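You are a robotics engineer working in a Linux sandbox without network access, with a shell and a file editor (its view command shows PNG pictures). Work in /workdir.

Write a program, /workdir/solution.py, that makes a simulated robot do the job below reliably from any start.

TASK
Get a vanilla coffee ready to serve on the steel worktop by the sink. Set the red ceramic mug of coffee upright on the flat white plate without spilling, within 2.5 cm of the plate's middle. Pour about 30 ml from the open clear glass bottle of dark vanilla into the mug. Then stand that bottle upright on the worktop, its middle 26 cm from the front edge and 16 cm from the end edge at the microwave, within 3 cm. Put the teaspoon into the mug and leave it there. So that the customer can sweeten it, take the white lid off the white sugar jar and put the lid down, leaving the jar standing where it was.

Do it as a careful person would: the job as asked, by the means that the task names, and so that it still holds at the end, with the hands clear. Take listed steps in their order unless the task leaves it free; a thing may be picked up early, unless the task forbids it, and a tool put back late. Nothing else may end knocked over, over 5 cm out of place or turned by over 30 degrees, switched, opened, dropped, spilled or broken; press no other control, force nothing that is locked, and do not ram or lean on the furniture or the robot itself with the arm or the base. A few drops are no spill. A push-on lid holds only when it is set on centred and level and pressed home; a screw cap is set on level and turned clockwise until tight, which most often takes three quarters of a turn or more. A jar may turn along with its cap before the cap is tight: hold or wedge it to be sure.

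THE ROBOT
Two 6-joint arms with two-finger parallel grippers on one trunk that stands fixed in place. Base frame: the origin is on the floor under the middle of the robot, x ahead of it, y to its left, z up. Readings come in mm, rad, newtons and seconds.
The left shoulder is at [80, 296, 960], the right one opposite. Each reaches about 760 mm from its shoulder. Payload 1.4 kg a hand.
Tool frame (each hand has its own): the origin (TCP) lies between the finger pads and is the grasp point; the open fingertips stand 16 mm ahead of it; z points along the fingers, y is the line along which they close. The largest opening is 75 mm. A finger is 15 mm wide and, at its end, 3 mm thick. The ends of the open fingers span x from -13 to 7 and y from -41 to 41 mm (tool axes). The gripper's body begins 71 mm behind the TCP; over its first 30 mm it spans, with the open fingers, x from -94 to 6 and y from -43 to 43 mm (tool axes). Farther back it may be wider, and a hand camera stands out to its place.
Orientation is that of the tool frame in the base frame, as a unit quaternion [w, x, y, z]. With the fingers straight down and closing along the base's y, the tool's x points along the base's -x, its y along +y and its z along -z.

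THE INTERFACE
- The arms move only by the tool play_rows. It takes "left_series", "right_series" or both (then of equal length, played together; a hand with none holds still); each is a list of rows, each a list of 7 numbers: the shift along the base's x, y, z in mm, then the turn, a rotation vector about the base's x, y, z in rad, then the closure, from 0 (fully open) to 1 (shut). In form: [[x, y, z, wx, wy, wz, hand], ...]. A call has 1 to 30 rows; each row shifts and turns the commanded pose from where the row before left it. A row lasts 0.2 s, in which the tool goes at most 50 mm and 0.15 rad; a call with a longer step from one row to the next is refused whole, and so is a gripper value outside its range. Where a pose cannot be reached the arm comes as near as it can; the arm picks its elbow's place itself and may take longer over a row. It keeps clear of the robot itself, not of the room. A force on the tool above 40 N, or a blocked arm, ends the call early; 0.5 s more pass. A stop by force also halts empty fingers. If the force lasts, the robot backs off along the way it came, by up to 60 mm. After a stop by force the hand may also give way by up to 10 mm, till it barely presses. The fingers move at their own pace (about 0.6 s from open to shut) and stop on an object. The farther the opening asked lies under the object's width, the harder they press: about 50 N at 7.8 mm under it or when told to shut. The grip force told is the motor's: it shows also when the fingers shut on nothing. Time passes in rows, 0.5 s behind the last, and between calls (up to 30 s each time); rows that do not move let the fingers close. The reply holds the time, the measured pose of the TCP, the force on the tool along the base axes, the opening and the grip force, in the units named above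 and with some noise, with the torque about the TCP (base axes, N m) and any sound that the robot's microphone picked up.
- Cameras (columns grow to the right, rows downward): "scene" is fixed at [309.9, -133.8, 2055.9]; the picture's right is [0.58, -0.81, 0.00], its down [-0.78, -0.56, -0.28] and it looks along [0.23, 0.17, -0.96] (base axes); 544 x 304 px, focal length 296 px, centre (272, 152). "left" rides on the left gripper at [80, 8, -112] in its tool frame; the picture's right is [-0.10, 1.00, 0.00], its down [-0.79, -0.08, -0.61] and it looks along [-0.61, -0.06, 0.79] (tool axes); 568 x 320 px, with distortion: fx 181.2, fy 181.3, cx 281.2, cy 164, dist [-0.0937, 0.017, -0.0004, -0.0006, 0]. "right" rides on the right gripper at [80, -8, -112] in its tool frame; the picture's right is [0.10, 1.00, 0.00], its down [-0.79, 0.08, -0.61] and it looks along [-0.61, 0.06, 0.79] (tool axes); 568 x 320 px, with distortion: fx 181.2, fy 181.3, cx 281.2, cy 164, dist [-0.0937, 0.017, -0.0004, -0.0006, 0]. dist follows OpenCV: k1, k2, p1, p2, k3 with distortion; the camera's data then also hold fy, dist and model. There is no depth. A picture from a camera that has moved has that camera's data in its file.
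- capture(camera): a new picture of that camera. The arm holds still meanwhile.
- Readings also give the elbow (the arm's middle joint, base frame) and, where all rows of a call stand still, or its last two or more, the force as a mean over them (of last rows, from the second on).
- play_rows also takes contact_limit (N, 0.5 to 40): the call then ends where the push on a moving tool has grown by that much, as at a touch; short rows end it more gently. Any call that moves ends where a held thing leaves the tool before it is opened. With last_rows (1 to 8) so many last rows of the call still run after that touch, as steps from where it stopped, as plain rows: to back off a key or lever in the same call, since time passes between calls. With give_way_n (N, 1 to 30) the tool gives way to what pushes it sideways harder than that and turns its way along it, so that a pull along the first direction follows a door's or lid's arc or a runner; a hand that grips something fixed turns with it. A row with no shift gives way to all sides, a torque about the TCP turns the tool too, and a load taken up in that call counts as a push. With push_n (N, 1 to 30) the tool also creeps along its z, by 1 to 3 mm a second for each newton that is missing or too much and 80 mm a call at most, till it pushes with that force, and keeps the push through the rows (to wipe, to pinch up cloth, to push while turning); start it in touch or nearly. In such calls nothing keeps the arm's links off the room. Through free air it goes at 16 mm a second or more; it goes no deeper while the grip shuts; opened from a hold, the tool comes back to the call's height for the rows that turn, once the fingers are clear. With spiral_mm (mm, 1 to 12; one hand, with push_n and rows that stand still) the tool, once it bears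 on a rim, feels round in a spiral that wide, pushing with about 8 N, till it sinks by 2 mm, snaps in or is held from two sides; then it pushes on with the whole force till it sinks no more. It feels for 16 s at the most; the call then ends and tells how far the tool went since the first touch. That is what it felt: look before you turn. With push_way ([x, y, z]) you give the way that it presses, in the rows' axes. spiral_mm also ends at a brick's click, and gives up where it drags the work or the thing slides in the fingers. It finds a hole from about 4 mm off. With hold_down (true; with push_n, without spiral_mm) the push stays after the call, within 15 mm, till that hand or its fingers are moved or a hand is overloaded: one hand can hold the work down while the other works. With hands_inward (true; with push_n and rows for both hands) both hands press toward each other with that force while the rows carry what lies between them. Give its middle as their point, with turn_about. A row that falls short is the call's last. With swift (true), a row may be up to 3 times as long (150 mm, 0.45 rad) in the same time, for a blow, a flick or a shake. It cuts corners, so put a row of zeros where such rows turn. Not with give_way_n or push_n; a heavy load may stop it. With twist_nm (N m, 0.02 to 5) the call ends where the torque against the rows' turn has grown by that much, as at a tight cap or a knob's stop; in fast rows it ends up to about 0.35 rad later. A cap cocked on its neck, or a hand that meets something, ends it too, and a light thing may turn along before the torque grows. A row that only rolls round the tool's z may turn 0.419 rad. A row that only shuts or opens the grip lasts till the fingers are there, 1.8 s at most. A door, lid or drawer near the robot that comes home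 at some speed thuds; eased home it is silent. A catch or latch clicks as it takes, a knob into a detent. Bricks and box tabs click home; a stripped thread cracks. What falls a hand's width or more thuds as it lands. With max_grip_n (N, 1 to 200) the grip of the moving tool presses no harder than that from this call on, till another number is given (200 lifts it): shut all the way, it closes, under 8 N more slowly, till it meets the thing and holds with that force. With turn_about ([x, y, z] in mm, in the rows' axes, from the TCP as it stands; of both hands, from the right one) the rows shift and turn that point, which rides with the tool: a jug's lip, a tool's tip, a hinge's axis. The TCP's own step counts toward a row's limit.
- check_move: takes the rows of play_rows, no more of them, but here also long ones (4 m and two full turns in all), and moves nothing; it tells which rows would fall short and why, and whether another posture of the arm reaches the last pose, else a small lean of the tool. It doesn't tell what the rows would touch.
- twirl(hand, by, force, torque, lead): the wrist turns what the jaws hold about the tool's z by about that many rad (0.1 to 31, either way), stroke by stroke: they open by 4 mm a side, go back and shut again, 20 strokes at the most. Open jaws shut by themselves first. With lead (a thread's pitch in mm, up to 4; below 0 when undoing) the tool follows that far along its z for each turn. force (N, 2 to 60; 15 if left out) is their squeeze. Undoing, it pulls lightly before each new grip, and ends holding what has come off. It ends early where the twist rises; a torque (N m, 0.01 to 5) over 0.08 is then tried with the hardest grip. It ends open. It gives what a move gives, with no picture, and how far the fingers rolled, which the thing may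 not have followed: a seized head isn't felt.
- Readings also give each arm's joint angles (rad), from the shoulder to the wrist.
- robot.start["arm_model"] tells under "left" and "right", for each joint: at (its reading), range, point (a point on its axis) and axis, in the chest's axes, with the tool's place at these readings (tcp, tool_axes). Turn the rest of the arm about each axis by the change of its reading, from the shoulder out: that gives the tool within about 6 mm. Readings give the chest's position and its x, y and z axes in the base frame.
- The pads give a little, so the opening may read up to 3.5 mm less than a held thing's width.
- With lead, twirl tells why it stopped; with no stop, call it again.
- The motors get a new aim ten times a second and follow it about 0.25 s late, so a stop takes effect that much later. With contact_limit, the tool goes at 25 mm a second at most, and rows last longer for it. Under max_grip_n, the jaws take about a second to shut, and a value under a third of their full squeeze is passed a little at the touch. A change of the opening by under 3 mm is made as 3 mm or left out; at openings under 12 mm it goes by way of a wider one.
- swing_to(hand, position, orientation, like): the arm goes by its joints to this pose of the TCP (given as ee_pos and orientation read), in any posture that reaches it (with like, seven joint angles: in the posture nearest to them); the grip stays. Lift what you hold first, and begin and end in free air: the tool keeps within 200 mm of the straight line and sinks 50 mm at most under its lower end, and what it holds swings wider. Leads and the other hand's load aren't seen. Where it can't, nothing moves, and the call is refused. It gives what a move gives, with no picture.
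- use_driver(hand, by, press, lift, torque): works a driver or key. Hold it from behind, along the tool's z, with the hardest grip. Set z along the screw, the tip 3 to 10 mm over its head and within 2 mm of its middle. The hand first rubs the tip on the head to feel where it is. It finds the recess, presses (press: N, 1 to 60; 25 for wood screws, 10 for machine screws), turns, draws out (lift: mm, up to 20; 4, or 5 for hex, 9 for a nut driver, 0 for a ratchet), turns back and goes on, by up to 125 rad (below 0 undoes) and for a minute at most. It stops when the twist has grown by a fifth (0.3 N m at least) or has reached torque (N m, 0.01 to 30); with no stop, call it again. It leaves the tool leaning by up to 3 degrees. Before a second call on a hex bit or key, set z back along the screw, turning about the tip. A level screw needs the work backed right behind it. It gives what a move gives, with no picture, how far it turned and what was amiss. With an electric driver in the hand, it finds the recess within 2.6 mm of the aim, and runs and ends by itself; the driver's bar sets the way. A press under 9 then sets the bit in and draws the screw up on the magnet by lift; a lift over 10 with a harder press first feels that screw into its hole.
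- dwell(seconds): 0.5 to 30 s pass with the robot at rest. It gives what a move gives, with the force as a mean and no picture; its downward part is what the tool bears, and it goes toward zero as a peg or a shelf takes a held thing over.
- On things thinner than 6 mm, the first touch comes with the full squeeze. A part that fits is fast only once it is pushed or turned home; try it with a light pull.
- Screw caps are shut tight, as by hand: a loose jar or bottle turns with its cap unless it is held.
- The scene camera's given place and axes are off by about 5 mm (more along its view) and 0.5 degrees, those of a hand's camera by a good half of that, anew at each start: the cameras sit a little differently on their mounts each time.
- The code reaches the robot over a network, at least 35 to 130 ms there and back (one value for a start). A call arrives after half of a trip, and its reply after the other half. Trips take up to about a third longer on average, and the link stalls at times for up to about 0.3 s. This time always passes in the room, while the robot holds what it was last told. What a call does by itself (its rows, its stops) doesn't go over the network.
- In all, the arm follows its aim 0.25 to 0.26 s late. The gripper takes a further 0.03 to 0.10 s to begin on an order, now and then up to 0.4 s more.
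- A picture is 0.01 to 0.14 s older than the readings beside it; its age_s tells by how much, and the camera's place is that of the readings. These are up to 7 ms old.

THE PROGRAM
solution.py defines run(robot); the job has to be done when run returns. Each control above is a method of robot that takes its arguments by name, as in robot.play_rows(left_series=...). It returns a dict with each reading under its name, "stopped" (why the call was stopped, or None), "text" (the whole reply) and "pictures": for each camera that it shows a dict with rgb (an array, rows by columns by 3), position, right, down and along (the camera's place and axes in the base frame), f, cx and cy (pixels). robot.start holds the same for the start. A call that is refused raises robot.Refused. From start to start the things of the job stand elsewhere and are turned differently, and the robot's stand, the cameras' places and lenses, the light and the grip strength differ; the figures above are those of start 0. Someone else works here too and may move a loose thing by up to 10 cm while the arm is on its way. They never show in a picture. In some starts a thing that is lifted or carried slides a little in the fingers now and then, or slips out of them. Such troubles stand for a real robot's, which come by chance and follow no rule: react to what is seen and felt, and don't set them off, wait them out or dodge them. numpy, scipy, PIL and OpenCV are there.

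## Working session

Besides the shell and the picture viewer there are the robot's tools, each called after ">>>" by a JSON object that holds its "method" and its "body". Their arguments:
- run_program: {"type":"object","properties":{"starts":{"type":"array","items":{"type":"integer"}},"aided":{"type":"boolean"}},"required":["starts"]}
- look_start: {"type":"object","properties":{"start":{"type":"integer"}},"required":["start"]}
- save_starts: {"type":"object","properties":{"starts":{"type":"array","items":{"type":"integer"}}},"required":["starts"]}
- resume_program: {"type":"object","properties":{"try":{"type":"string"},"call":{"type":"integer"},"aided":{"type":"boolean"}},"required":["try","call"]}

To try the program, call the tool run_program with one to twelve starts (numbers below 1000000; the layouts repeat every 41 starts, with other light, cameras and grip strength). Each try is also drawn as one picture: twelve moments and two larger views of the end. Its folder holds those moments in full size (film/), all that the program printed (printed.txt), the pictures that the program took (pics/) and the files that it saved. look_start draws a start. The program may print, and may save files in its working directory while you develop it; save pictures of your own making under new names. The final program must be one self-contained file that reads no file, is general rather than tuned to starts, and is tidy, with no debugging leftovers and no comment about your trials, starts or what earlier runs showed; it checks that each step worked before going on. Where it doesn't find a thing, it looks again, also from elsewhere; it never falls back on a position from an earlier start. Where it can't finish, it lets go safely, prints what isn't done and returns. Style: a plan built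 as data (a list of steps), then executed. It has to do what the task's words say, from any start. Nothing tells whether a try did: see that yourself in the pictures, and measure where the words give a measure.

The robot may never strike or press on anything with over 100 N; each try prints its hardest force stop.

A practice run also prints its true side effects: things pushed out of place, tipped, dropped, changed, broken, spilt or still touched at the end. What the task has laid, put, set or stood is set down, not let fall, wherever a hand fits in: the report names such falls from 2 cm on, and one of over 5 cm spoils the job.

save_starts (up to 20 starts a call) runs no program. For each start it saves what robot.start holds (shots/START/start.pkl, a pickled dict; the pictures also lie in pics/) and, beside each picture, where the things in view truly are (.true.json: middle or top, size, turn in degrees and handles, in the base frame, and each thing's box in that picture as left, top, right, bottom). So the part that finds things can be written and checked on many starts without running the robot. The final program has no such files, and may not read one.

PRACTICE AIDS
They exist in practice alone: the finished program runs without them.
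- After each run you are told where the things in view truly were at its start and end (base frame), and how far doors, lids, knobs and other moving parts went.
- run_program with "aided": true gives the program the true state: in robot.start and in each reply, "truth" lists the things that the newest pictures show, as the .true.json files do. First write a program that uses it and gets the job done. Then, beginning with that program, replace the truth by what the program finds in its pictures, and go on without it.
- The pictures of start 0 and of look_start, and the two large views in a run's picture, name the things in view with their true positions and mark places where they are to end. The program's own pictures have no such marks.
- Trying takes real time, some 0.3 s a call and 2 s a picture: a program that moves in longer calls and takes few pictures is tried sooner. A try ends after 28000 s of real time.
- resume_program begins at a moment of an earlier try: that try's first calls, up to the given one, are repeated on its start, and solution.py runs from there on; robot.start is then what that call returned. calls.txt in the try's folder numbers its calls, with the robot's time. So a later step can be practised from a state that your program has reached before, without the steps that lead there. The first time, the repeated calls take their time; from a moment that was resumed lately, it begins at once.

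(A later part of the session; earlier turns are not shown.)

```bash
cd /workdir; cat src/f_job.py src/z_dev.py
```

```text
# ---------------------------------------------------------------- handling things

VIEWPOINTS = ((10, 0, 62, 83, -35, 38), (-35, 8, 60, 83, 20, -25))
OTHER_VIEWPOINTS = ((-5, 22, 85, 80, -25, 25), (-25, 25, 88, 80, 10, -10))
BYSTANDERS = {"soap", "bowl", "cap"}


class Hands:
    """Finds, takes, carries and sets down things with either arm."""

    def __init__(self, robot):
        readings = dict(robot.start)
        self.arms = {side: Arm(robot, side, readings) for side in SIDES}
        self.world = World(robot, self.arms)
        self.sought = {"plate", "mug", "jar", "bottle", "spoon"} | BYSTANDERS

    def place_of(self, name):
        return self.world.things[name].pose

    def knows_places(self):
        things = self.world.things
        return bool(things) and all(things[name].seen for name in (self.sought - BYSTANDERS) & set(things))

    def survey(self):
        """Looks over the worktop from several viewpoints, and from more if something is missing."""
        world = self.world
        if world.things:
            self.clear_hands()
        else:
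            for arm in self.arms.values():
                rise = solve_joints(arm.side, straight(arm.pose, shift(z=1110 - arm.pose[2, 3]) @ arm.pose, 5))[0]
                arm.follow(np.vstack([rise[1:], mirrored(arm.side, HOME)]))
        world.views = [world.take(camera) for camera in world.cameras]
        for viewpoints in (VIEWPOINTS, OTHER_VIEWPOINTS):
            for arm in self.arms.values():
                for joints in viewpoints:
                    arm.follow(mirrored(arm.side, joints))
                    world.views.append(world.take(arm.side))
                arm.follow(mirrored(arm.side, HOME))
            world.find_all(self.sought)
            if self.knows_places():
                return
        missing = [name for name in self.sought - BYSTANDERS if not world.things[name].seen]
        raise Trouble("not found: " + ", ".join(missing))

    def proceed(self, arm, way, pace, toward):
        """Follows joints; on the way toward a thing it stops to see that all is still in place."""
        places = origin(tool_pose(arm.side, way))
        stops = [np.argmax(norm(places - places[-1], axis=1) < left) for left in (170, 80) if toward]
        for part in filter(len, np.split(way, stops)):
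            arm.follow(part, pace)
            self.feel(arm)
            if toward:
                arm.settle(2 if (part[-1] == way[-1]).all() else 10)
                if self.world.glance(toward, arm.side):
                    raise Trouble("something has been moved")

    def travel(self, arm, joints, toward=None):
        way = free_route(Space(self.world, arm, arm.opening, arm.load), joints)
        self.proceed(arm, way, 0.5 if arm.held else 0.8, toward)

    def carry(self, arm, tool, toward=None):
        """Goes to a tool pose with the held thing low and upright."""
        tools = level_route(Space(self.world, arm, arm.opening, arm.load), tool)
        self.proceed(arm, solve_joints(arm.side, tools)[0], 0.35, toward)

    def feel(self, arm):
        if arm.held and not arm.feels_thing():
            raise Trouble(f"the {arm.held} has left the fingers")

    def close_on(self, name, choice):
        """Brings the chosen hand to a thing and shuts it."""
        _, arm, grasp = choice
        if not possible(choice.merit):
            raise Trouble(f"no hand can take the {name}")
        arm.grip(grasp.opening)
        self.travel(arm, solve_joints(arm.side, self.place_of(name) @ grasp.standoff)[0], name)
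        pose = self.world.close_up(self.world.things[name], self.world.latest(arm.side))
        if pose is None:
            self.world.things[name].seen = False
            raise Trouble(f"the {name} does not show from close by")
        arm.grasp = grasp
        *nearing, last = pose @ straight(grasp.standoff, grasp.tool, 4)[1:]
        for tool in nearing:
            arm.shift_to(tool, 0.25)
            arm.settle(1.5)
        if name == "spoon":
            arm.touch_down(last)
        else:
            arm.shift_to(last, 0.2)
            arm.settle()
        arm.grip(0)
        if not arm.feels_thing():
            raise Trouble(f"the fingers have missed the {name}")
        return pose

    def pick(self, name, choice):
        """Lifts a thing as chosen."""
        pose, arm = self.close_on(name, choice), choice.arm
        arm.held = self.world.things.pop(name).name
        arm.bear(SHAPES[name].weight)
        arm.shift_to(pose @ arm.grasp.lifted, 0.2)
        arm.settle(4)
        self.feel(arm)
        return arm

    def holding(self, name, use):
        """Gets a thing into a hand so that it is fit for a use, if need be by way of a handier place."""
        world, use = self.world, cache(use)
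        for arm in self.arms.values():
            if arm.held == name:
                if possible(np.ravel(use(arm, arm.grasp))[0]):
                    return arm
                self.put_aside(arm, use)
        self.clear_hands()
        choice = choose(world, name, use)
        if choice.merit < 5 and "jar" not in name:
            merit, spot = relay(world, name, self.place_of(name), takings(world, name), use)
            if merit > choice.merit + 5:
                self.set_down(self.pick(name, choose(world, name, partial(reach, world, name, spot))), spot)
                self.review()
                choice = choose(world, name, use)
        return self.pick(name, choice)

    def stand(self, name, goal, toward=None):
        """Stands a thing at a goal, turned as is handiest."""
        arm = self.holding(name, lambda arm, grasp: reach(self.world, name, goal, arm, grasp).max())
        self.set_down(arm, goal @ SPINS[reach(self.world, name, goal, arm, arm.grasp).argmax()], toward)

    def set_down(self, arm, goal, toward=None):
        """Carries the held thing to a pose, lowers it until it stands and lets go of it."""
        self.carry(arm, goal @ arm.grasp.lifted, toward)
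        arm.settle()
        arm.touch_down(goal @ arm.grasp.tool)
        self.let_go(arm, goal)

    def put_aside(self, arm, use=lambda arm, grasp: COMFORT):
        """Sets the held thing down close by, where it can be taken anew for a use."""
        merit, spot = relay(self.world, arm.held, arm.held_pose, [(UNSPUN, arm, arm.grasp)], use)
        if not possible(merit):
            raise Trouble(f"there is no place for the {arm.held}")
        self.set_down(arm, spot)
        self.review()

    def let_go(self, arm, pose):
        """Opens the fingers and backs away; what was held is taken to be at the pose."""
        arm.relax()
        if arm.held:
            self.world.put(arm.held, pose)
        arm.held = None
        arm.grip(arm.grasp.opening)
        away, arm.grasp = arm.held_pose @ arm.grasp.standoff, None
        arm.shift_to(away, 0.25)

    def park(self):
        """Takes the empty hands off whatever they are at, and out of the way."""
        for arm in self.arms.values():
            if arm.grasp and not (arm.held and arm.feels_thing()):
                fallen = shift(*origin(arm.held_pose)[:2], TOP) @ turn(2, bearing(*arm.held_pose[:2, 0]))
                self.let_go(arm, fallen)
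        for arm in self.arms.values():
            if not arm.held and np.abs(arm.joints - mirrored(arm.side, HOME)).max() > 12:
                self.travel(arm, mirrored(arm.side, HOME))
                arm.grip(WIDEST)

    def review(self):
        self.park()
        self.world.look()

    def clear_hands(self):
        self.park()
        for arm in self.arms.values():
            if arm.held:
                self.put_aside(arm)


# ---------------------------------------------------------------- the job

VANILLA = 30.0                  # ml
BOTTLE_GOAL = (260, -160)       # from the worktop's corner


class Job(Hands):
    """The steps of the job, each with the test that tells whether it is done."""

    def __init__(self, robot):
        super().__init__(robot)
        self.first_depth = None     # of the coffee under the rim, before any vanilla
        self.poured = 0.0
        self.jar_place = None       # where the jar stood when it was first touched

    def stands_at(self, name, goal, within):
        thing = self.world.things.get(name)
        return bool(thing and thing.seen and apart(thing.pose, goal) < within)

    def set_mug(self):
        self.stand("mug", shift(*origin(self.place_of("plate"))[:2], TOP + PLATE_FLOOR), "plate")

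    def mug_is_set(self):
        return "plate" in self.world.things and self.stands_at("mug", self.place_of("plate"), 18)

    def pour(self):
        """Tips the bottle step by step while the other hand's camera watches the coffee rise."""
        world = self.world
        plan = cache(partial(plan_pour, world, {arm: lookouts(world, arm) for arm in self.arms.values()}))

        def use(arm, grasp):
            onward = reach(world, "bottle", self.bottle_goal(), arm, grasp).max()
            return plan(arm, grasp).merit - 4 * (not possible(onward))
        arm = self.holding("bottle", use)
        watcher, (merit, tools, lookout) = world.other(arm), plan(arm, arm.grasp)
        if not possible(merit):
            raise Trouble("there is no way to pour while the other hand watches")
        self.carry(arm, tools(0), "mug")
        self.travel(watcher, lookout, "mug")
        watched = world.close_up(world.things["mug"], world.latest(watcher.side))
        if watched is None:
            raise Trouble("the mug does not show from close by")
        if self.first_depth is None:
            self.first_depth = coffee_depth(world.latest(watcher.side), watched)
        tilt = 58
        try:
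            arm.slide(tools(np.linspace(0, tilt, 12)[1:]), 0.5)
            arm.settle()
            while tilt < TILTS[-1]:
                depth = coffee_depth(world.take(watcher.side), watched)
                volume = np.pi * mug_bore((depth + self.first_depth) / 2) ** 2 * (self.first_depth - depth) / 1000
                gain, self.poured = volume - self.poured, volume
                if volume + gain / 2 > VANILLA - 2:
                    break
                tilt += 2 if volume < 2 else np.clip((VANILLA - volume - 2 * gain) / 12, 0, 1.2)
                arm.slide(tools(np.array([tilt])), 0.05)
                self.feel(arm)
        finally:
            arm.slide(tools(np.linspace(tilt, 0, 16)[1:]), 0.6)

    def is_poured(self):
        return self.poured > VANILLA - 8

    def bottle_goal(self):
        return shift(*(self.world.corner + BOTTLE_GOAL), TOP)

    def stand_bottle(self):
        self.stand("bottle", self.bottle_goal())

    def bottle_stands(self):
        return self.is_poured() and self.stands_at("bottle", self.bottle_goal(), 18)

    def dip_spoon(self):
        world = self.world
        arm = self.holding("spoon", lambda arm, grasp: dippings(world, arm, grasp)[0].max())
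        merits, spoons = dippings(world, arm, arm.grasp)
        spoon = spoons[merits.argmax()]
        self.travel(arm, solve_joints(arm.side, shift(z=RIM_CLEARANCE) @ spoon @ arm.grasp.tool)[0], "mug")
        arm.shift_to(shift(z=15) @ spoon @ arm.grasp.tool, 0.2)
        arm.settle()
        arm.touch_down(spoon @ arm.grasp.tool)
        self.feel(arm)
        self.let_go(arm, spoon)
        world.take(arm.side)
        self.sought.remove("spoon")

    def spoon_is_in(self):
        return "spoon" not in self.sought

    def open_jar(self):
        """One hand holds the jar down while the other pulls at the lid, harder and harder."""
        self.clear_hands()
        place, hold, pull = plan_opening(self.world)
        if apart(place, self.place_of("jar")) > 0:
            stood = self.place_of("jar")
            arm = self.holding("jar", partial(reach, self.world, "jar", place))
            self.note_jar(stood)
            self.set_down(arm, place)
            self.review()
        holder, puller = hold.arm, pull.arm
        self.close_on("jar", hold)
        self.note_jar(self.place_of("jar"))
        jar = self.close_on("jar", pull)
        shut = puller.pose[2, 3] - holder.pose[2, 3]
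        for force in range(3, 34, 3):
            holder.bear(-force - 1.0)
            puller.bear(force)
            if puller.pose[2, 3] - holder.pose[2, 3] > shut + 10:
                break
        else:
            raise Trouble("the lid does not come off")
        if not puller.feels_thing():
            raise Trouble("the fingers have slid off the lid")
        puller.held, puller.pull = "lid", SHAPES["lid"].weight
        puller.shift_to(shift(z=42) @ jar @ puller.grasp.tool, 0.3)
        puller.grasp = puller.grasp.moved(shift(z=-LID_SEAT))
        self.world.put("open jar", self.world.things.pop("jar").pose)
        self.sought = self.sought - {"jar"} | {"open jar", "lid"}
        holder.bear(0.0)
        self.let_go(holder, None)

    def note_jar(self, pose):
        if self.jar_place is None:
            self.jar_place = pose

    def jar_is_open(self):
        return "open jar" in self.sought

    def lay_lid(self):
        for arm in self.arms.values():
            if arm.held == "lid":
                self.world.put("jar", self.jar_place)       # keeps that place free
                try:
                    self.put_aside(arm)
                finally:
                    del self.world.things["jar"]

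    def lid_lies(self):
        return "lid" in self.world.things and self.world.things["lid"].seen

    def return_jar(self):
        arm = self.holding("open jar", partial(reach, self.world, "open jar", self.jar_place))
        self.set_down(arm, self.jar_place)

    def jar_is_back(self):
        return self.jar_place is None or self.stands_at("open jar", self.jar_place, 15)


Step = namedtuple("Step", "words do is_done")
PLAN = [
    Step("find the things", Job.survey, Job.knows_places),
    Step("set the mug on the plate", Job.set_mug, Job.mug_is_set),
    Step("pour 30 ml of vanilla into the mug", Job.pour, Job.is_poured),
    Step("stand the bottle in its place", Job.stand_bottle, Job.bottle_stands),
    Step("put the teaspoon into the mug", Job.dip_spoon, Job.spoon_is_in),
    Step("take the lid off the sugar jar", Job.open_jar, Job.jar_is_open),
    Step("put the lid down", Job.lay_lid, Job.lid_lies),
    Step("leave the jar where it was", Job.return_jar, Job.jar_is_back),
]
TRIES = 5


def attempt(robot, job, words, action):
    try:
        action(job)
    except (Trouble, robot.Refused) as trouble:
        print(f"Trouble ({words}): {trouble}")


def run(robot):
    """Works on the first step that is not done, looks at the outcome, and so on to the end."""
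    job, tries = Job(robot), Counter()
    while undone := [step for step in PLAN if not step.is_done(job)]:
        step = undone[0]
        tries[step] += 1
        if tries[step] > TRIES:
            attempt(robot, job, "let go", Job.clear_hands)
            print("Not done: " + "; ".join(step.words for step in undone))
            return
        attempt(robot, job, step.words, step.do)
        if step is not PLAN[0]:
            attempt(robot, job, "look at the outcome", Job.review)
    print("All is done.")


import pickle as _pickle, time as _time, traceback as _tb
class _Recorder:
    def __init__(self, robot):
        self.robot, self.Refused, self.start = robot, robot.Refused, robot.start
        self.log = [("start", {}, self._pack(robot.start), None)]
    def _pack(self, reply):
        out = dict(reply)
        out["pictures"] = {c: {**p, "rgb": cv2.imencode(".png", np.ascontiguousarray(p["rgb"]))[1].tobytes()} for c, p in (reply.get("pictures") or {}).items()}
        return out
    def __getattr__(self, name):
        def call(**kw):
            reply = getattr(self.robot, name)(**kw)
            self.log.append((name, kw, self._pack(reply), _tag()))
            return reply
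        return call
def _tag():
    import sys
    f = sys._getframe(2); names = []; info = {}
    while f:
        names.append(f.f_code.co_name)
        if f.f_code.co_name == "play" and "self" in f.f_locals:
            a = f.f_locals["self"]
            info = dict(side=a.side, aim=np.array(f.f_locals["aims"][-1]), before=np.array(a.aim), offsets=a.offsets.copy(), held=getattr(a.held, "name", None), bearing=a.bearing, grasp=a.grasp)
        f = f.f_back
    info["stack"] = [n for n in names[::-1] if not n.startswith(("<", "_"))]
    return info
_run = run
def run(robot):
    rec = _Recorder(robot); t = _time.time(); c = _time.process_time()
    try:
        _run(rec)
    except Exception:
        print(_tb.format_exc()[-900:])
    finally:
        _pickle.dump(rec.log, open("log.pkl", "wb"))
        print("calls", len(rec.log), "real %.0f cpu %.0f" % (_time.time() - t, _time.process_time() - c))
```

```bash
cd /workdir; cat src/c_see.py
```

```text
# ---------------------------------------------------------------- pictures

TOP = 910.0     # the worktop's height


class Camera:
    """A camera and its errors: its turn and shift on the mount, then its arm's joint offsets."""

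    def __init__(self, name, arm=None):
        self.name, self.arm = name, arm
        self.spread = np.array([0.2] * 3 + [2] * 3 + [0.6, 0.7, 0.9, 2, 2.5, 3] if arm else
                               [0.4] * 3 + [4, 4, 8])
        self.errors = np.zeros(len(self.spread))

    def correct(self, change):
        self.errors = self.errors + change
        if self.arm:
            self.arm.offsets = self.errors[6:]

    def locate(self, told):
        """The true pose for a told one, and how each error turns it and shifts it."""
        frames = []
        if self.arm:
            joints = solve_joints(self.name, told @ inv(self.arm.mount))[0] + self.arm.offsets
            frames = joint_frames(self.name, joints)
            told = frames[-1] @ self.arm.mount
        pose = told @ shift(*self.errors[3:6]) @ twist(self.errors[:3])
        axes = [frame[:3, axis] for frame, axis in zip(frames, JOINT_AXES)]
        swings = [np.radians(np.cross(axis, origin(pose) - origin(frame)))
                  for axis, frame in zip(axes, frames)]
        return (pose, np.column_stack([pose[:3, :3], np.zeros((3, 3))] + axes),
                np.column_stack([np.zeros((3, 3)), pose[:3, :3]] + swings))


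class View:
    """One picture with its camera's pose, its edges and its colours."""

    def __init__(self, camera, picture, screens):
        self.camera, self.told = camera, camera_pose(picture)
        self.focal = np.array([picture["f"], picture.get("fy", picture["f"])])
        self.centre = np.array([picture["cx"], picture["cy"]])
        self.lens = np.array(picture.get("dist", np.zeros(5)), float)
        self.rgb = picture["rgb"].astype(np.float32)
        self.height, self.width = self.rgb.shape[:2]
        self.locate()
        self.rays = self.pixel_rays(4)
        self.screened = self.range_map(screens)
        self.edges, self.colours = edge_map(self.rgb), colour_maps(self.rgb)
        self.segments = self.lines()
        self.shadows = {}       # thing: its range map

    def locate(self):
        self.pose, self.turns, self.shifts = self.camera.locate(self.told)

    def pixel_rays(self, step):
        rows, across = np.mgrid[:self.height:step, :self.width:step] + (step - 1) / 2
        matrix = np.column_stack([np.vstack([np.diag(self.focal), (0, 0)]), (*self.centre, 1)])
        flat = cv2.undistortPointsIter(columns(across, rows).reshape(-1, 1, 2), matrix, self.lens,
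                                       None, None, (cv2.TERM_CRITERIA_COUNT, 30, 0))
        rays = columns(*flat.reshape(*rows.shape, 2).transpose(2, 0, 1), 1)
        return rays / norm(rays, axis=-1, keepdims=True)

    def range_map(self, balls):
        """For every fourth pixel, how far it is to the nearest of the balls."""
        balls = placed(inv(self.pose), balls)
        balls = balls[norm(balls[:, :3], axis=1) > balls[:, 3] + 10]
        along = self.rays @ balls[:, :3].T
        hit = (along > 0) & ((balls[:, :3] ** 2).sum(1) - along ** 2 < (balls[:, 3] + 3) ** 2)
        ranges = np.where(hit, along, 1e4).min(-1, initial=1e4).astype(np.float32)
        return cv2.erode(cv2.morphologyEx(ranges, cv2.MORPH_OPEN, np.ones((5, 5))), np.ones((2, 2)))

    def project(self, points):
        """The pixel columns and rows of points that are given in the camera's frame."""
        depth = np.maximum(points[..., 2], 1)
        x, y = np.clip(points[..., 0] / depth, -4, 4), np.clip(points[..., 1] / depth, -4, 4)
        k1, k2, p1, p2, k3 = self.lens
        square = x * x + y * y
        gain = 1 + square * (k1 + square * (k2 + square * k3)) + 2 * (p1 * y + p2 * x)
        return (self.focal[0] * (x * gain + p2 * square) + self.centre[0],
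                self.focal[1] * (y * gain + p1 * square) + self.centre[1])

    def shows(self, points, across, rows, ranges):
        inside = (across > 2) & (across < self.width - 3) & (rows > 2) & (rows < self.height - 3)
        screen = ranges[np.clip(rows / 4, 0, ranges.shape[0] - 1).astype(int),
                        np.clip(across / 4, 0, ranges.shape[1] - 1).astype(int)]
        return inside & (points[..., 2] > 20) & (screen ** 2 > np.einsum("...i,...i", points, points))

    def lines(self):
        """The straight edges: their planes' normals, their middles' rays, their lengths in px."""
        focal = 1.1 * self.focal[0]
        half = np.array([self.width, self.height]) * (0.67 if self.lens.any() else 0.55)
        rows, across = np.mgrid[-half[1]:half[1], -half[0]:half[0]]
        grey = sampled(cv2.GaussianBlur(self.rgb.mean(2), (0, 0), 0.5),
                       *self.project(columns(across, rows, focal)))
        light = np.log(grey + 25)
        detail = np.tanh(4 * (light - cv2.GaussianBlur(light, (0, 0), 6)))
        found = cv2.createLineSegmentDetector().detect((128 + 126 * detail).astype(np.uint8))[0]
        ends = (np.zeros((0, 2, 2)) if found is None else found.reshape(-1, 2, 2)) - half
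        lengths = norm(ends[:, 0] - ends[:, 1], axis=1)
        rays = columns(ends[..., 0], ends[..., 1], focal)
        middles = rays.mean(1) / norm(rays.mean(1), axis=1, keepdims=True)
        normals = np.cross(rays[:, 0], rays[:, 1])
        keep = (lengths > 12) & self.shows(5000 * middles, *self.project(5000 * middles), self.screened)
        return normals[keep] / norm(normals[keep], axis=1, keepdims=True), middles[keep], lengths[keep]

    def squareness(self, slack):
        """The turn by which the straight edges miss the base's axes, and how firmly they tell it."""
        normals, middles, lengths = self.segments
        normals = normals @ self.pose[:3, :3].T
        sines = np.sqrt(np.maximum(1 - (middles @ self.pose[:3, :3].T) ** 2, 0.05))
        line, axis = np.arange(len(normals)), np.abs(normals / sines).argmin(1)
        miss = np.degrees(normals / sines)[line, axis]
        slope = np.cross(normals, np.eye(3)[axis]) / sines[line, axis, None]
        weight = (np.minimum(lengths, 120) / 19 / (1 + (miss / np.hypot(slack, 15 / lengths)) ** 2)) ** 2
        doubt = inv(slope.T @ (slope * weight[:, None]) + 1e-6 * np.eye(3))
        return doubt @ slope.T @ (weight * miss), inv(doubt + 0.25 ** 2 * np.eye(3))


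def sampled(image, across, rows):
    """The image's values at a two-dimensional array of places."""
    return cv2.remap(image, across.astype(np.float32), rows.astype(np.float32),
                     cv2.INTER_LINEAR, borderMode=cv2.BORDER_REPLICATE)


def edge_map(rgb):
    """Per pixel, the edge's strength times (cos, sin) of twice its normal's angle."""
    light = np.log(cv2.GaussianBlur(rgb, (0, 0), 0.6) + 20)
    dx, dy = (cv2.Scharr(light, cv2.CV_32F, *order) / 32 for order in ((1, 0), (0, 1)))
    doubled = np.dstack([(dx * dx - dy * dy).mean(2), (2 * dx * dy).mean(2)])
    strength = np.sqrt(norm(doubled, axis=2, keepdims=True)) + 1e-6
    sharp = doubled / (strength * (strength + 0.035))
    return 0.6 * sharp + 0.6 * cv2.GaussianBlur(sharp, (0, 0), 1.8)


def colour_maps(rgb):
    """Per pixel, how well (0 to 1) it fits each colour's name."""
    smooth = cv2.GaussianBlur(rgb, (0, 0), 0.7) + 8
    level = smooth.mean(2)
    plain = (level > 50) & (level < 235)
    cast = np.median((smooth / level[..., None])[plain], axis=0) if plain.any() else np.ones(3)
    red, green, blue = np.log(smooth / cast.astype(np.float32)).transpose(2, 0, 1)
    light = np.log(level) - cv2.blur(np.log(level), (61, 61))
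    speck = np.maximum(*(cv2.morphologyEx(np.log(level), kind, np.ones((13, 13)))
                         for kind in (cv2.MORPH_TOPHAT, cv2.MORPH_BLACKHAT)))

    def rising(value, low, high):
        return np.clip((value - low) / (high - low), 0, 1)

    tinted = rising(np.maximum(np.abs(red - green), np.abs(green - blue)), 0.12, 0.3)
    return {"red": rising(red - np.maximum(green, blue), 0.3, 0.7),
            "green": rising(green - np.maximum(red, blue), 0.15, 0.45),
            "beige": rising(green - blue, 0.04, 0.16) * (1 - rising(np.abs(red - green), 0.15, 0.3)),
            "white": rising(light, -0.3, 0.5) * (1 - tinted),
            "dark": rising(-light, 0.1, 0.8),
            "speck": cv2.GaussianBlur(rising(speck, 0.06, 0.25), (0, 0), 0.8)}


# ---------------------------------------------------------------- the things' shapes

@dataclass(frozen=True)
class Round:
    """A thing that is round about its z, with its foot at z = 0."""
    profile: tuple          # (height, radius) from the foot up
    rims: tuple             # (height, radius) of circles that show from above
    bands: tuple            # (height, radius) of circles that show on the near side
    colour: str
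    coloured: tuple         # between these heights
    weight: float = 0.0     # N

    @property
    def height(self):
        return self.profile[-1][0]

    @property
    def radius(self):
        return max(radius for _, radius in self.profile)

    def radius_at(self, height):
        return np.interp(height, *zip(*self.profile))

    def posts(self):
        """Upright cylinders that enclose it, as (x, y, top, radius)."""
        tops = (0.75 * self.height, self.height) if self.profile[-1][1] < 0.5 * self.radius else (self.height,)
        return columns(0, 0, tops, (self.radius, 0.7 * self.radius)[:len(tops)])

    def balls(self):
        """Balls that fill it."""
        size = min(self.radius, self.height / 2, 16)
        balls = []
        for height in np.linspace(size, self.height - size, int(np.ceil(self.height / size / 1.5))):
            radius = self.radius_at(height + size / 2)
            for ring in np.arange(max(radius - size, 0), -1e-6, -2.5 * size):
                angles = np.linspace(0, 360, int(ring / 3.5) + 1, endpoint=False)
                balls.append(columns(ring * cos(angles), ring * sin(angles), height, min(size, radius)))
        return np.vstack(balls)

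    def outline(self, eye, fine):
        """Points and tangents of the edges seen from the eye, and which of them face it."""
        toward, away, up = bearing(eye[:, :1], eye[:, 1:2]), norm(eye[:, :2], axis=1)[:, None], eye[:, 2:]
        parts = []
        count = int(self.height / 14 * fine) if self.height > 25 else 0
        heights = (np.arange(count) + 0.5) / max(count, 1) * self.height
        radii = self.radius_at(heights)
        slopes = (self.radius_at(heights + 2) - self.radius_at(heights - 2)) / 4
        graze = (radii + slopes * (up - heights)) / np.maximum(away, 1)
        for sign in (-1, 1):
            angle = toward + sign * np.degrees(np.arccos(np.clip(graze, -1, 1)))
            x, y = cos(angle), sin(angle)
            parts.append((columns(radii * x, radii * y, heights), columns(slopes * x, slopes * y, 1),
                          np.abs(graze) < 0.95))
        for height, radius in self.rims + self.bands:
            count = int(np.clip(radius / 2.5, 8, 28) * fine)
            rim = (height, radius) in self.rims
            angle = np.linspace(-180, 180, count, endpoint=False) if rim else np.linspace(-70, 70, count // 2)
            x, y = cos(toward + angle), sin(toward + angle)
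            facing = (away * cos(angle) > 1.3 * radius) | (rim & (up > height))
            parts.append((columns(radius * x, radius * y, height), columns(-y, x, 0), facing))
        return [np.concatenate(part, 1) for part in zip(*parts)]

    def patches(self, eye):
        """Points on its coloured surface, and points just beside it."""
        toward = bearing(eye[:, :1], eye[:, 1:2])
        if self.height < 25:
            heights, angles = combos([self.height], np.arange(0, 360, 45))
            on, off = 0.8 * self.radius, self.radius + 10
            beside = angles
        else:
            heights, angles = combos(np.linspace(*self.coloured, 3), [-40, -15, 15, 40])
            on, off = self.radius_at(heights), self.radius_at(heights) + 10
            beside = 90 * np.sign(angles)
        return (columns(on * cos(toward + angles), on * sin(toward + angles), heights),
                columns(off * cos(toward + beside), off * sin(toward + beside), heights))


class Spoon:
    """The teaspoon: its bowl's middle is over the origin and its handle runs along -x."""
    # Along, half width and height of its edge, from the bowl's tip to the handle's end.
    edge = np.array([(22, 0, 10), (19, 7, 10), (10, 12.5, 9.5), (-3, 14.7, 9), (-16, 12.5, 9.5),
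                     (-26, 5, 11.5), (-35, 2.7, 13), (-50, 3, 10.5), (-70, 3.3, 7), (-90, 4.2, 4),
                     (-112, 5.5, 2), (-118, 2, 2)], float)
    height, radius, colour, weight = 14, 15, "speck", 0.2

    def at(self, along):
        return np.array([np.interp(-along, -self.edge[:, 0], column) for column in self.edge.T]).T

    def posts(self):
        return np.array([(x, 0, 13, 8 if x < -20 else 15) for x in range(6, -118, -20)], float)

    def balls(self):
        along, width, height = self.at(np.array([12, 0, -12, *range(-28, -119, -11)])).T
        return columns(along, 0, np.maximum(height - 2, width * 0.8), np.maximum(width * 0.8, 4))

    def outline(self, eye, fine):
        along = np.concatenate([np.linspace(21, -23, 6 * fine), np.linspace(-34, -114, 7 * fine)])
        sides = np.array([(1, 1, 1), (1, -1, 1)])[:, None]
        points = (self.at(along) * sides).reshape(-1, 3)
        tangents = ((self.at(along + 1) - self.at(along - 1)) * sides).reshape(-1, 3)
        return points, tangents / norm(tangents, axis=1)[:, None], np.ones((len(eye), len(points)))

    def patches(self, eye):
        on = [(16, 0), (7, 10), (7, -10), (-10, 10), (-10, -10), (-3, 0),
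              (-35, 0), (-55, 0), (-75, 0), (-90, 0), (-102, 0), (-113, 0)]
        off = [(40, 0), (55, 0), (-138, 0), (-153, 0), (22, 30), (22, -30), (-20, 28), (-20, -28),
               (-60, 22), (-60, -22), (-105, 20), (-105, -20)]
        return (columns(along, across, self.at(along)[:, 2])
                for along, across in map(np.transpose, (on, off)))


JAR_BODY = ((0, 31), (5, 31.5), (42, 31.5), (57, 24.3), (85, 22.4), (118, 28.2))
SPOON_BOWL = Round(((0, 14), (7, 14)), (), (), "speck", (0, 7))
SHAPES = {
    "mug": Round(((0, 35), (6, 36), (95, 39.5)), ((95, 38),), ((1, 35),), "red", (15, 80), 4.0),
    "soap": Round(((0, 33), (123, 33), (141, 20), (153, 12), (190, 10)), (), ((0, 33),), "green", (8, 125)),
    "plate": Round(((0, 70), (20, 100)), ((19.5, 100),), (), "white", (0, 20)),
    "jar": Round(JAR_BODY + ((119.5, 33), (145, 33)), ((144.5, 32.5),), ((0, 31), (119.5, 33)),
                 None, (90, 140), 2.2),
    "bowl": Round(((0, 36), (8, 36), (33, 62.5), (50, 69.5), (66, 75.5)), ((66, 75.5),), ((0, 36),),
                  None, (35, 62)),
    "bottle": Round(((0, 24), (4, 25), (90, 25), (110, 22), (128, 15), (140, 11.5), (154, 11.5)),
                    ((154, 11),), ((1, 24), (18.5, 25), (70, 25)), "beige", (25, 64), 1.8),
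    "spoon": Spoon(),
    "cap": Round(((0, 14.5), (16, 14.5)), ((16, 14.5),), ((0, 14.5),), "dark", (0, 16)),
    "open jar": Round(JAR_BODY + ((135, 28.5),), ((135, 28),), ((0, 31),), None, (0, 0), 2.0),
    "lid": Round(((0, 33), (25.5, 33)), ((25, 32.5),), ((0, 33),), "white", (5, 22), 0.2),
}
MUG_RIM, MUG_FLOOR, PLATE_FLOOR, LID_SEAT = 95.0, 7.0, 9.0, 119.5      # heights
HANDLE_POSTS = np.array([(50, 0, 88, 11), (66, 0, 88, 11)], float)      # in the mug's frame
HANDLE_BALLS = np.array([(50, 0, 80, 9), (66, 0, 72, 9), (70, 0, 55, 9), (62, 0, 36, 9), (47, 0, 26, 9)], float)


def eye_in(local):
    """Where the camera is in a thing's frame, given that frame's poses in the camera's."""
    return -np.einsum("nij,ni->nj", local[:, :3, :3], origin(local))


def colour_fit(view, shape, poses, ranges):
    """How much better the shape's colour fits on it than beside it (up to 1), at each pose."""
    if not shape.colour:
        return np.zeros(len(poses))
    local = inv(view.pose) @ poses
    on, off = (placed(local, patch) for patch in shape.patches(eye_in(local)))
    colour, pixels = view.colours[shape.colour], view.project(on)
    contrast = sampled(colour, *pixels) - sampled(colour, *view.project(off))
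    return (contrast * view.shows(on, *pixels, ranges)).mean(1)


def edge_fit(view, shape, poses, ranges, fine=1):
    """The share of the shape's outline that lies on edges, and the share that would show."""
    local = inv(view.pose) @ poses
    points, tangents, facing = shape.outline(eye_in(local), fine)
    ahead, points = placed(local, points + tangents), placed(local, points)
    across, rows = view.project(points)
    dx, dy = np.subtract(view.project(ahead), (across, rows))
    edge = sampled(view.edges, across, rows)
    fit = (edge[..., 0] * (dy * dy - dx * dx) - edge[..., 1] * 2 * dx * dy) / (dx * dx + dy * dy + 1e-9)
    weight = facing * view.shows(points, across, rows, ranges) / np.maximum(facing.sum(1), 1)[:, None]
    return (weight * fit).sum(1), weight.sum(1)


def best_fit(score, spread, rounds=6, count=120):
    """The parameters that score best, sought by narrowing a cloud of trials around zero."""
    random = np.random.default_rng(0)
    middle, cloud = np.zeros(len(spread)), np.diag(np.square(spread, dtype=float))
    for _ in range(rounds):
        trials = random.multivariate_normal(middle, cloud, count)
        best = trials[np.argsort(-score(trials))[:count // 8]]
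        cloud = 0.8 * (best - middle).T @ (best - middle) / len(best) + 0.03 * cloud
        middle = best.mean(0)
    return middle


def worktop_edge(views, axis, places, span):
    """Where the plain worktop begins, going inward through the places along x or y (axis 0, 1)."""
    along, inward = np.meshgrid(np.linspace(*span, 80), places, indexing="ij")
    grid = columns(inward, along, TOP) if axis == 0 else columns(along, inward, TOP)
    votes = np.zeros(len(places))
    for view in views:
        points = placed(inv(view.pose), grid)
        pixels = view.project(points)
        light = np.log(sampled(view.rgb, *pixels).mean(2) + 15)
        step = np.tanh(ndimage.gaussian_filter1d(light, 1.5, axis=1, order=1) / 0.03)
        shown = view.shows(points, *pixels, view.screened)
        line = (step * shown).sum(0) / (shown.sum(0) + 15)
        beyond = np.roll(ndimage.maximum_filter1d(np.abs(line), 25), -20)
        votes += ndimage.gaussian_filter1d(np.maximum(np.maximum(line, -0.6 * line) - beyond, 0), 2)
    return places[votes.argmax()]


def mug_bore(depth):
    """The mug's inner radius at a depth under its rim."""
    return 35.7 - 0.035 * depth


def coffee_depth(view, mug):
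    """How far under the rim the dark coffee meets the mug's pale far wall."""
    eye = origin(inv(mug) @ view.pose)
    depth, angle = np.meshgrid(np.arange(15, 70, 0.2), bearing(*-eye[:2]) + np.linspace(-35, 35, 29))
    wall = columns(mug_bore(depth) * cos(angle), mug_bore(depth) * sin(angle), MUG_RIM - depth)
    at_rim = wall + (eye - wall) * (depth / (eye[2] - wall[..., 2]))[..., None]
    shown = norm(at_rim[..., :2], axis=-1) < mug_bore(0) - 2
    light = np.sqrt(sampled(view.rgb, *view.project(placed(inv(view.pose) @ mug, wall))).mean(2))
    fall = np.median(-ndimage.gaussian_filter1d(light, 6, axis=1, order=1) * shown, axis=0)
    fall = ndimage.gaussian_filter1d(fall, 3)
    if fall.max() < 0.02:
        raise Trouble("the coffee's level does not show")
    return depth[0, fall.argmax()]
```

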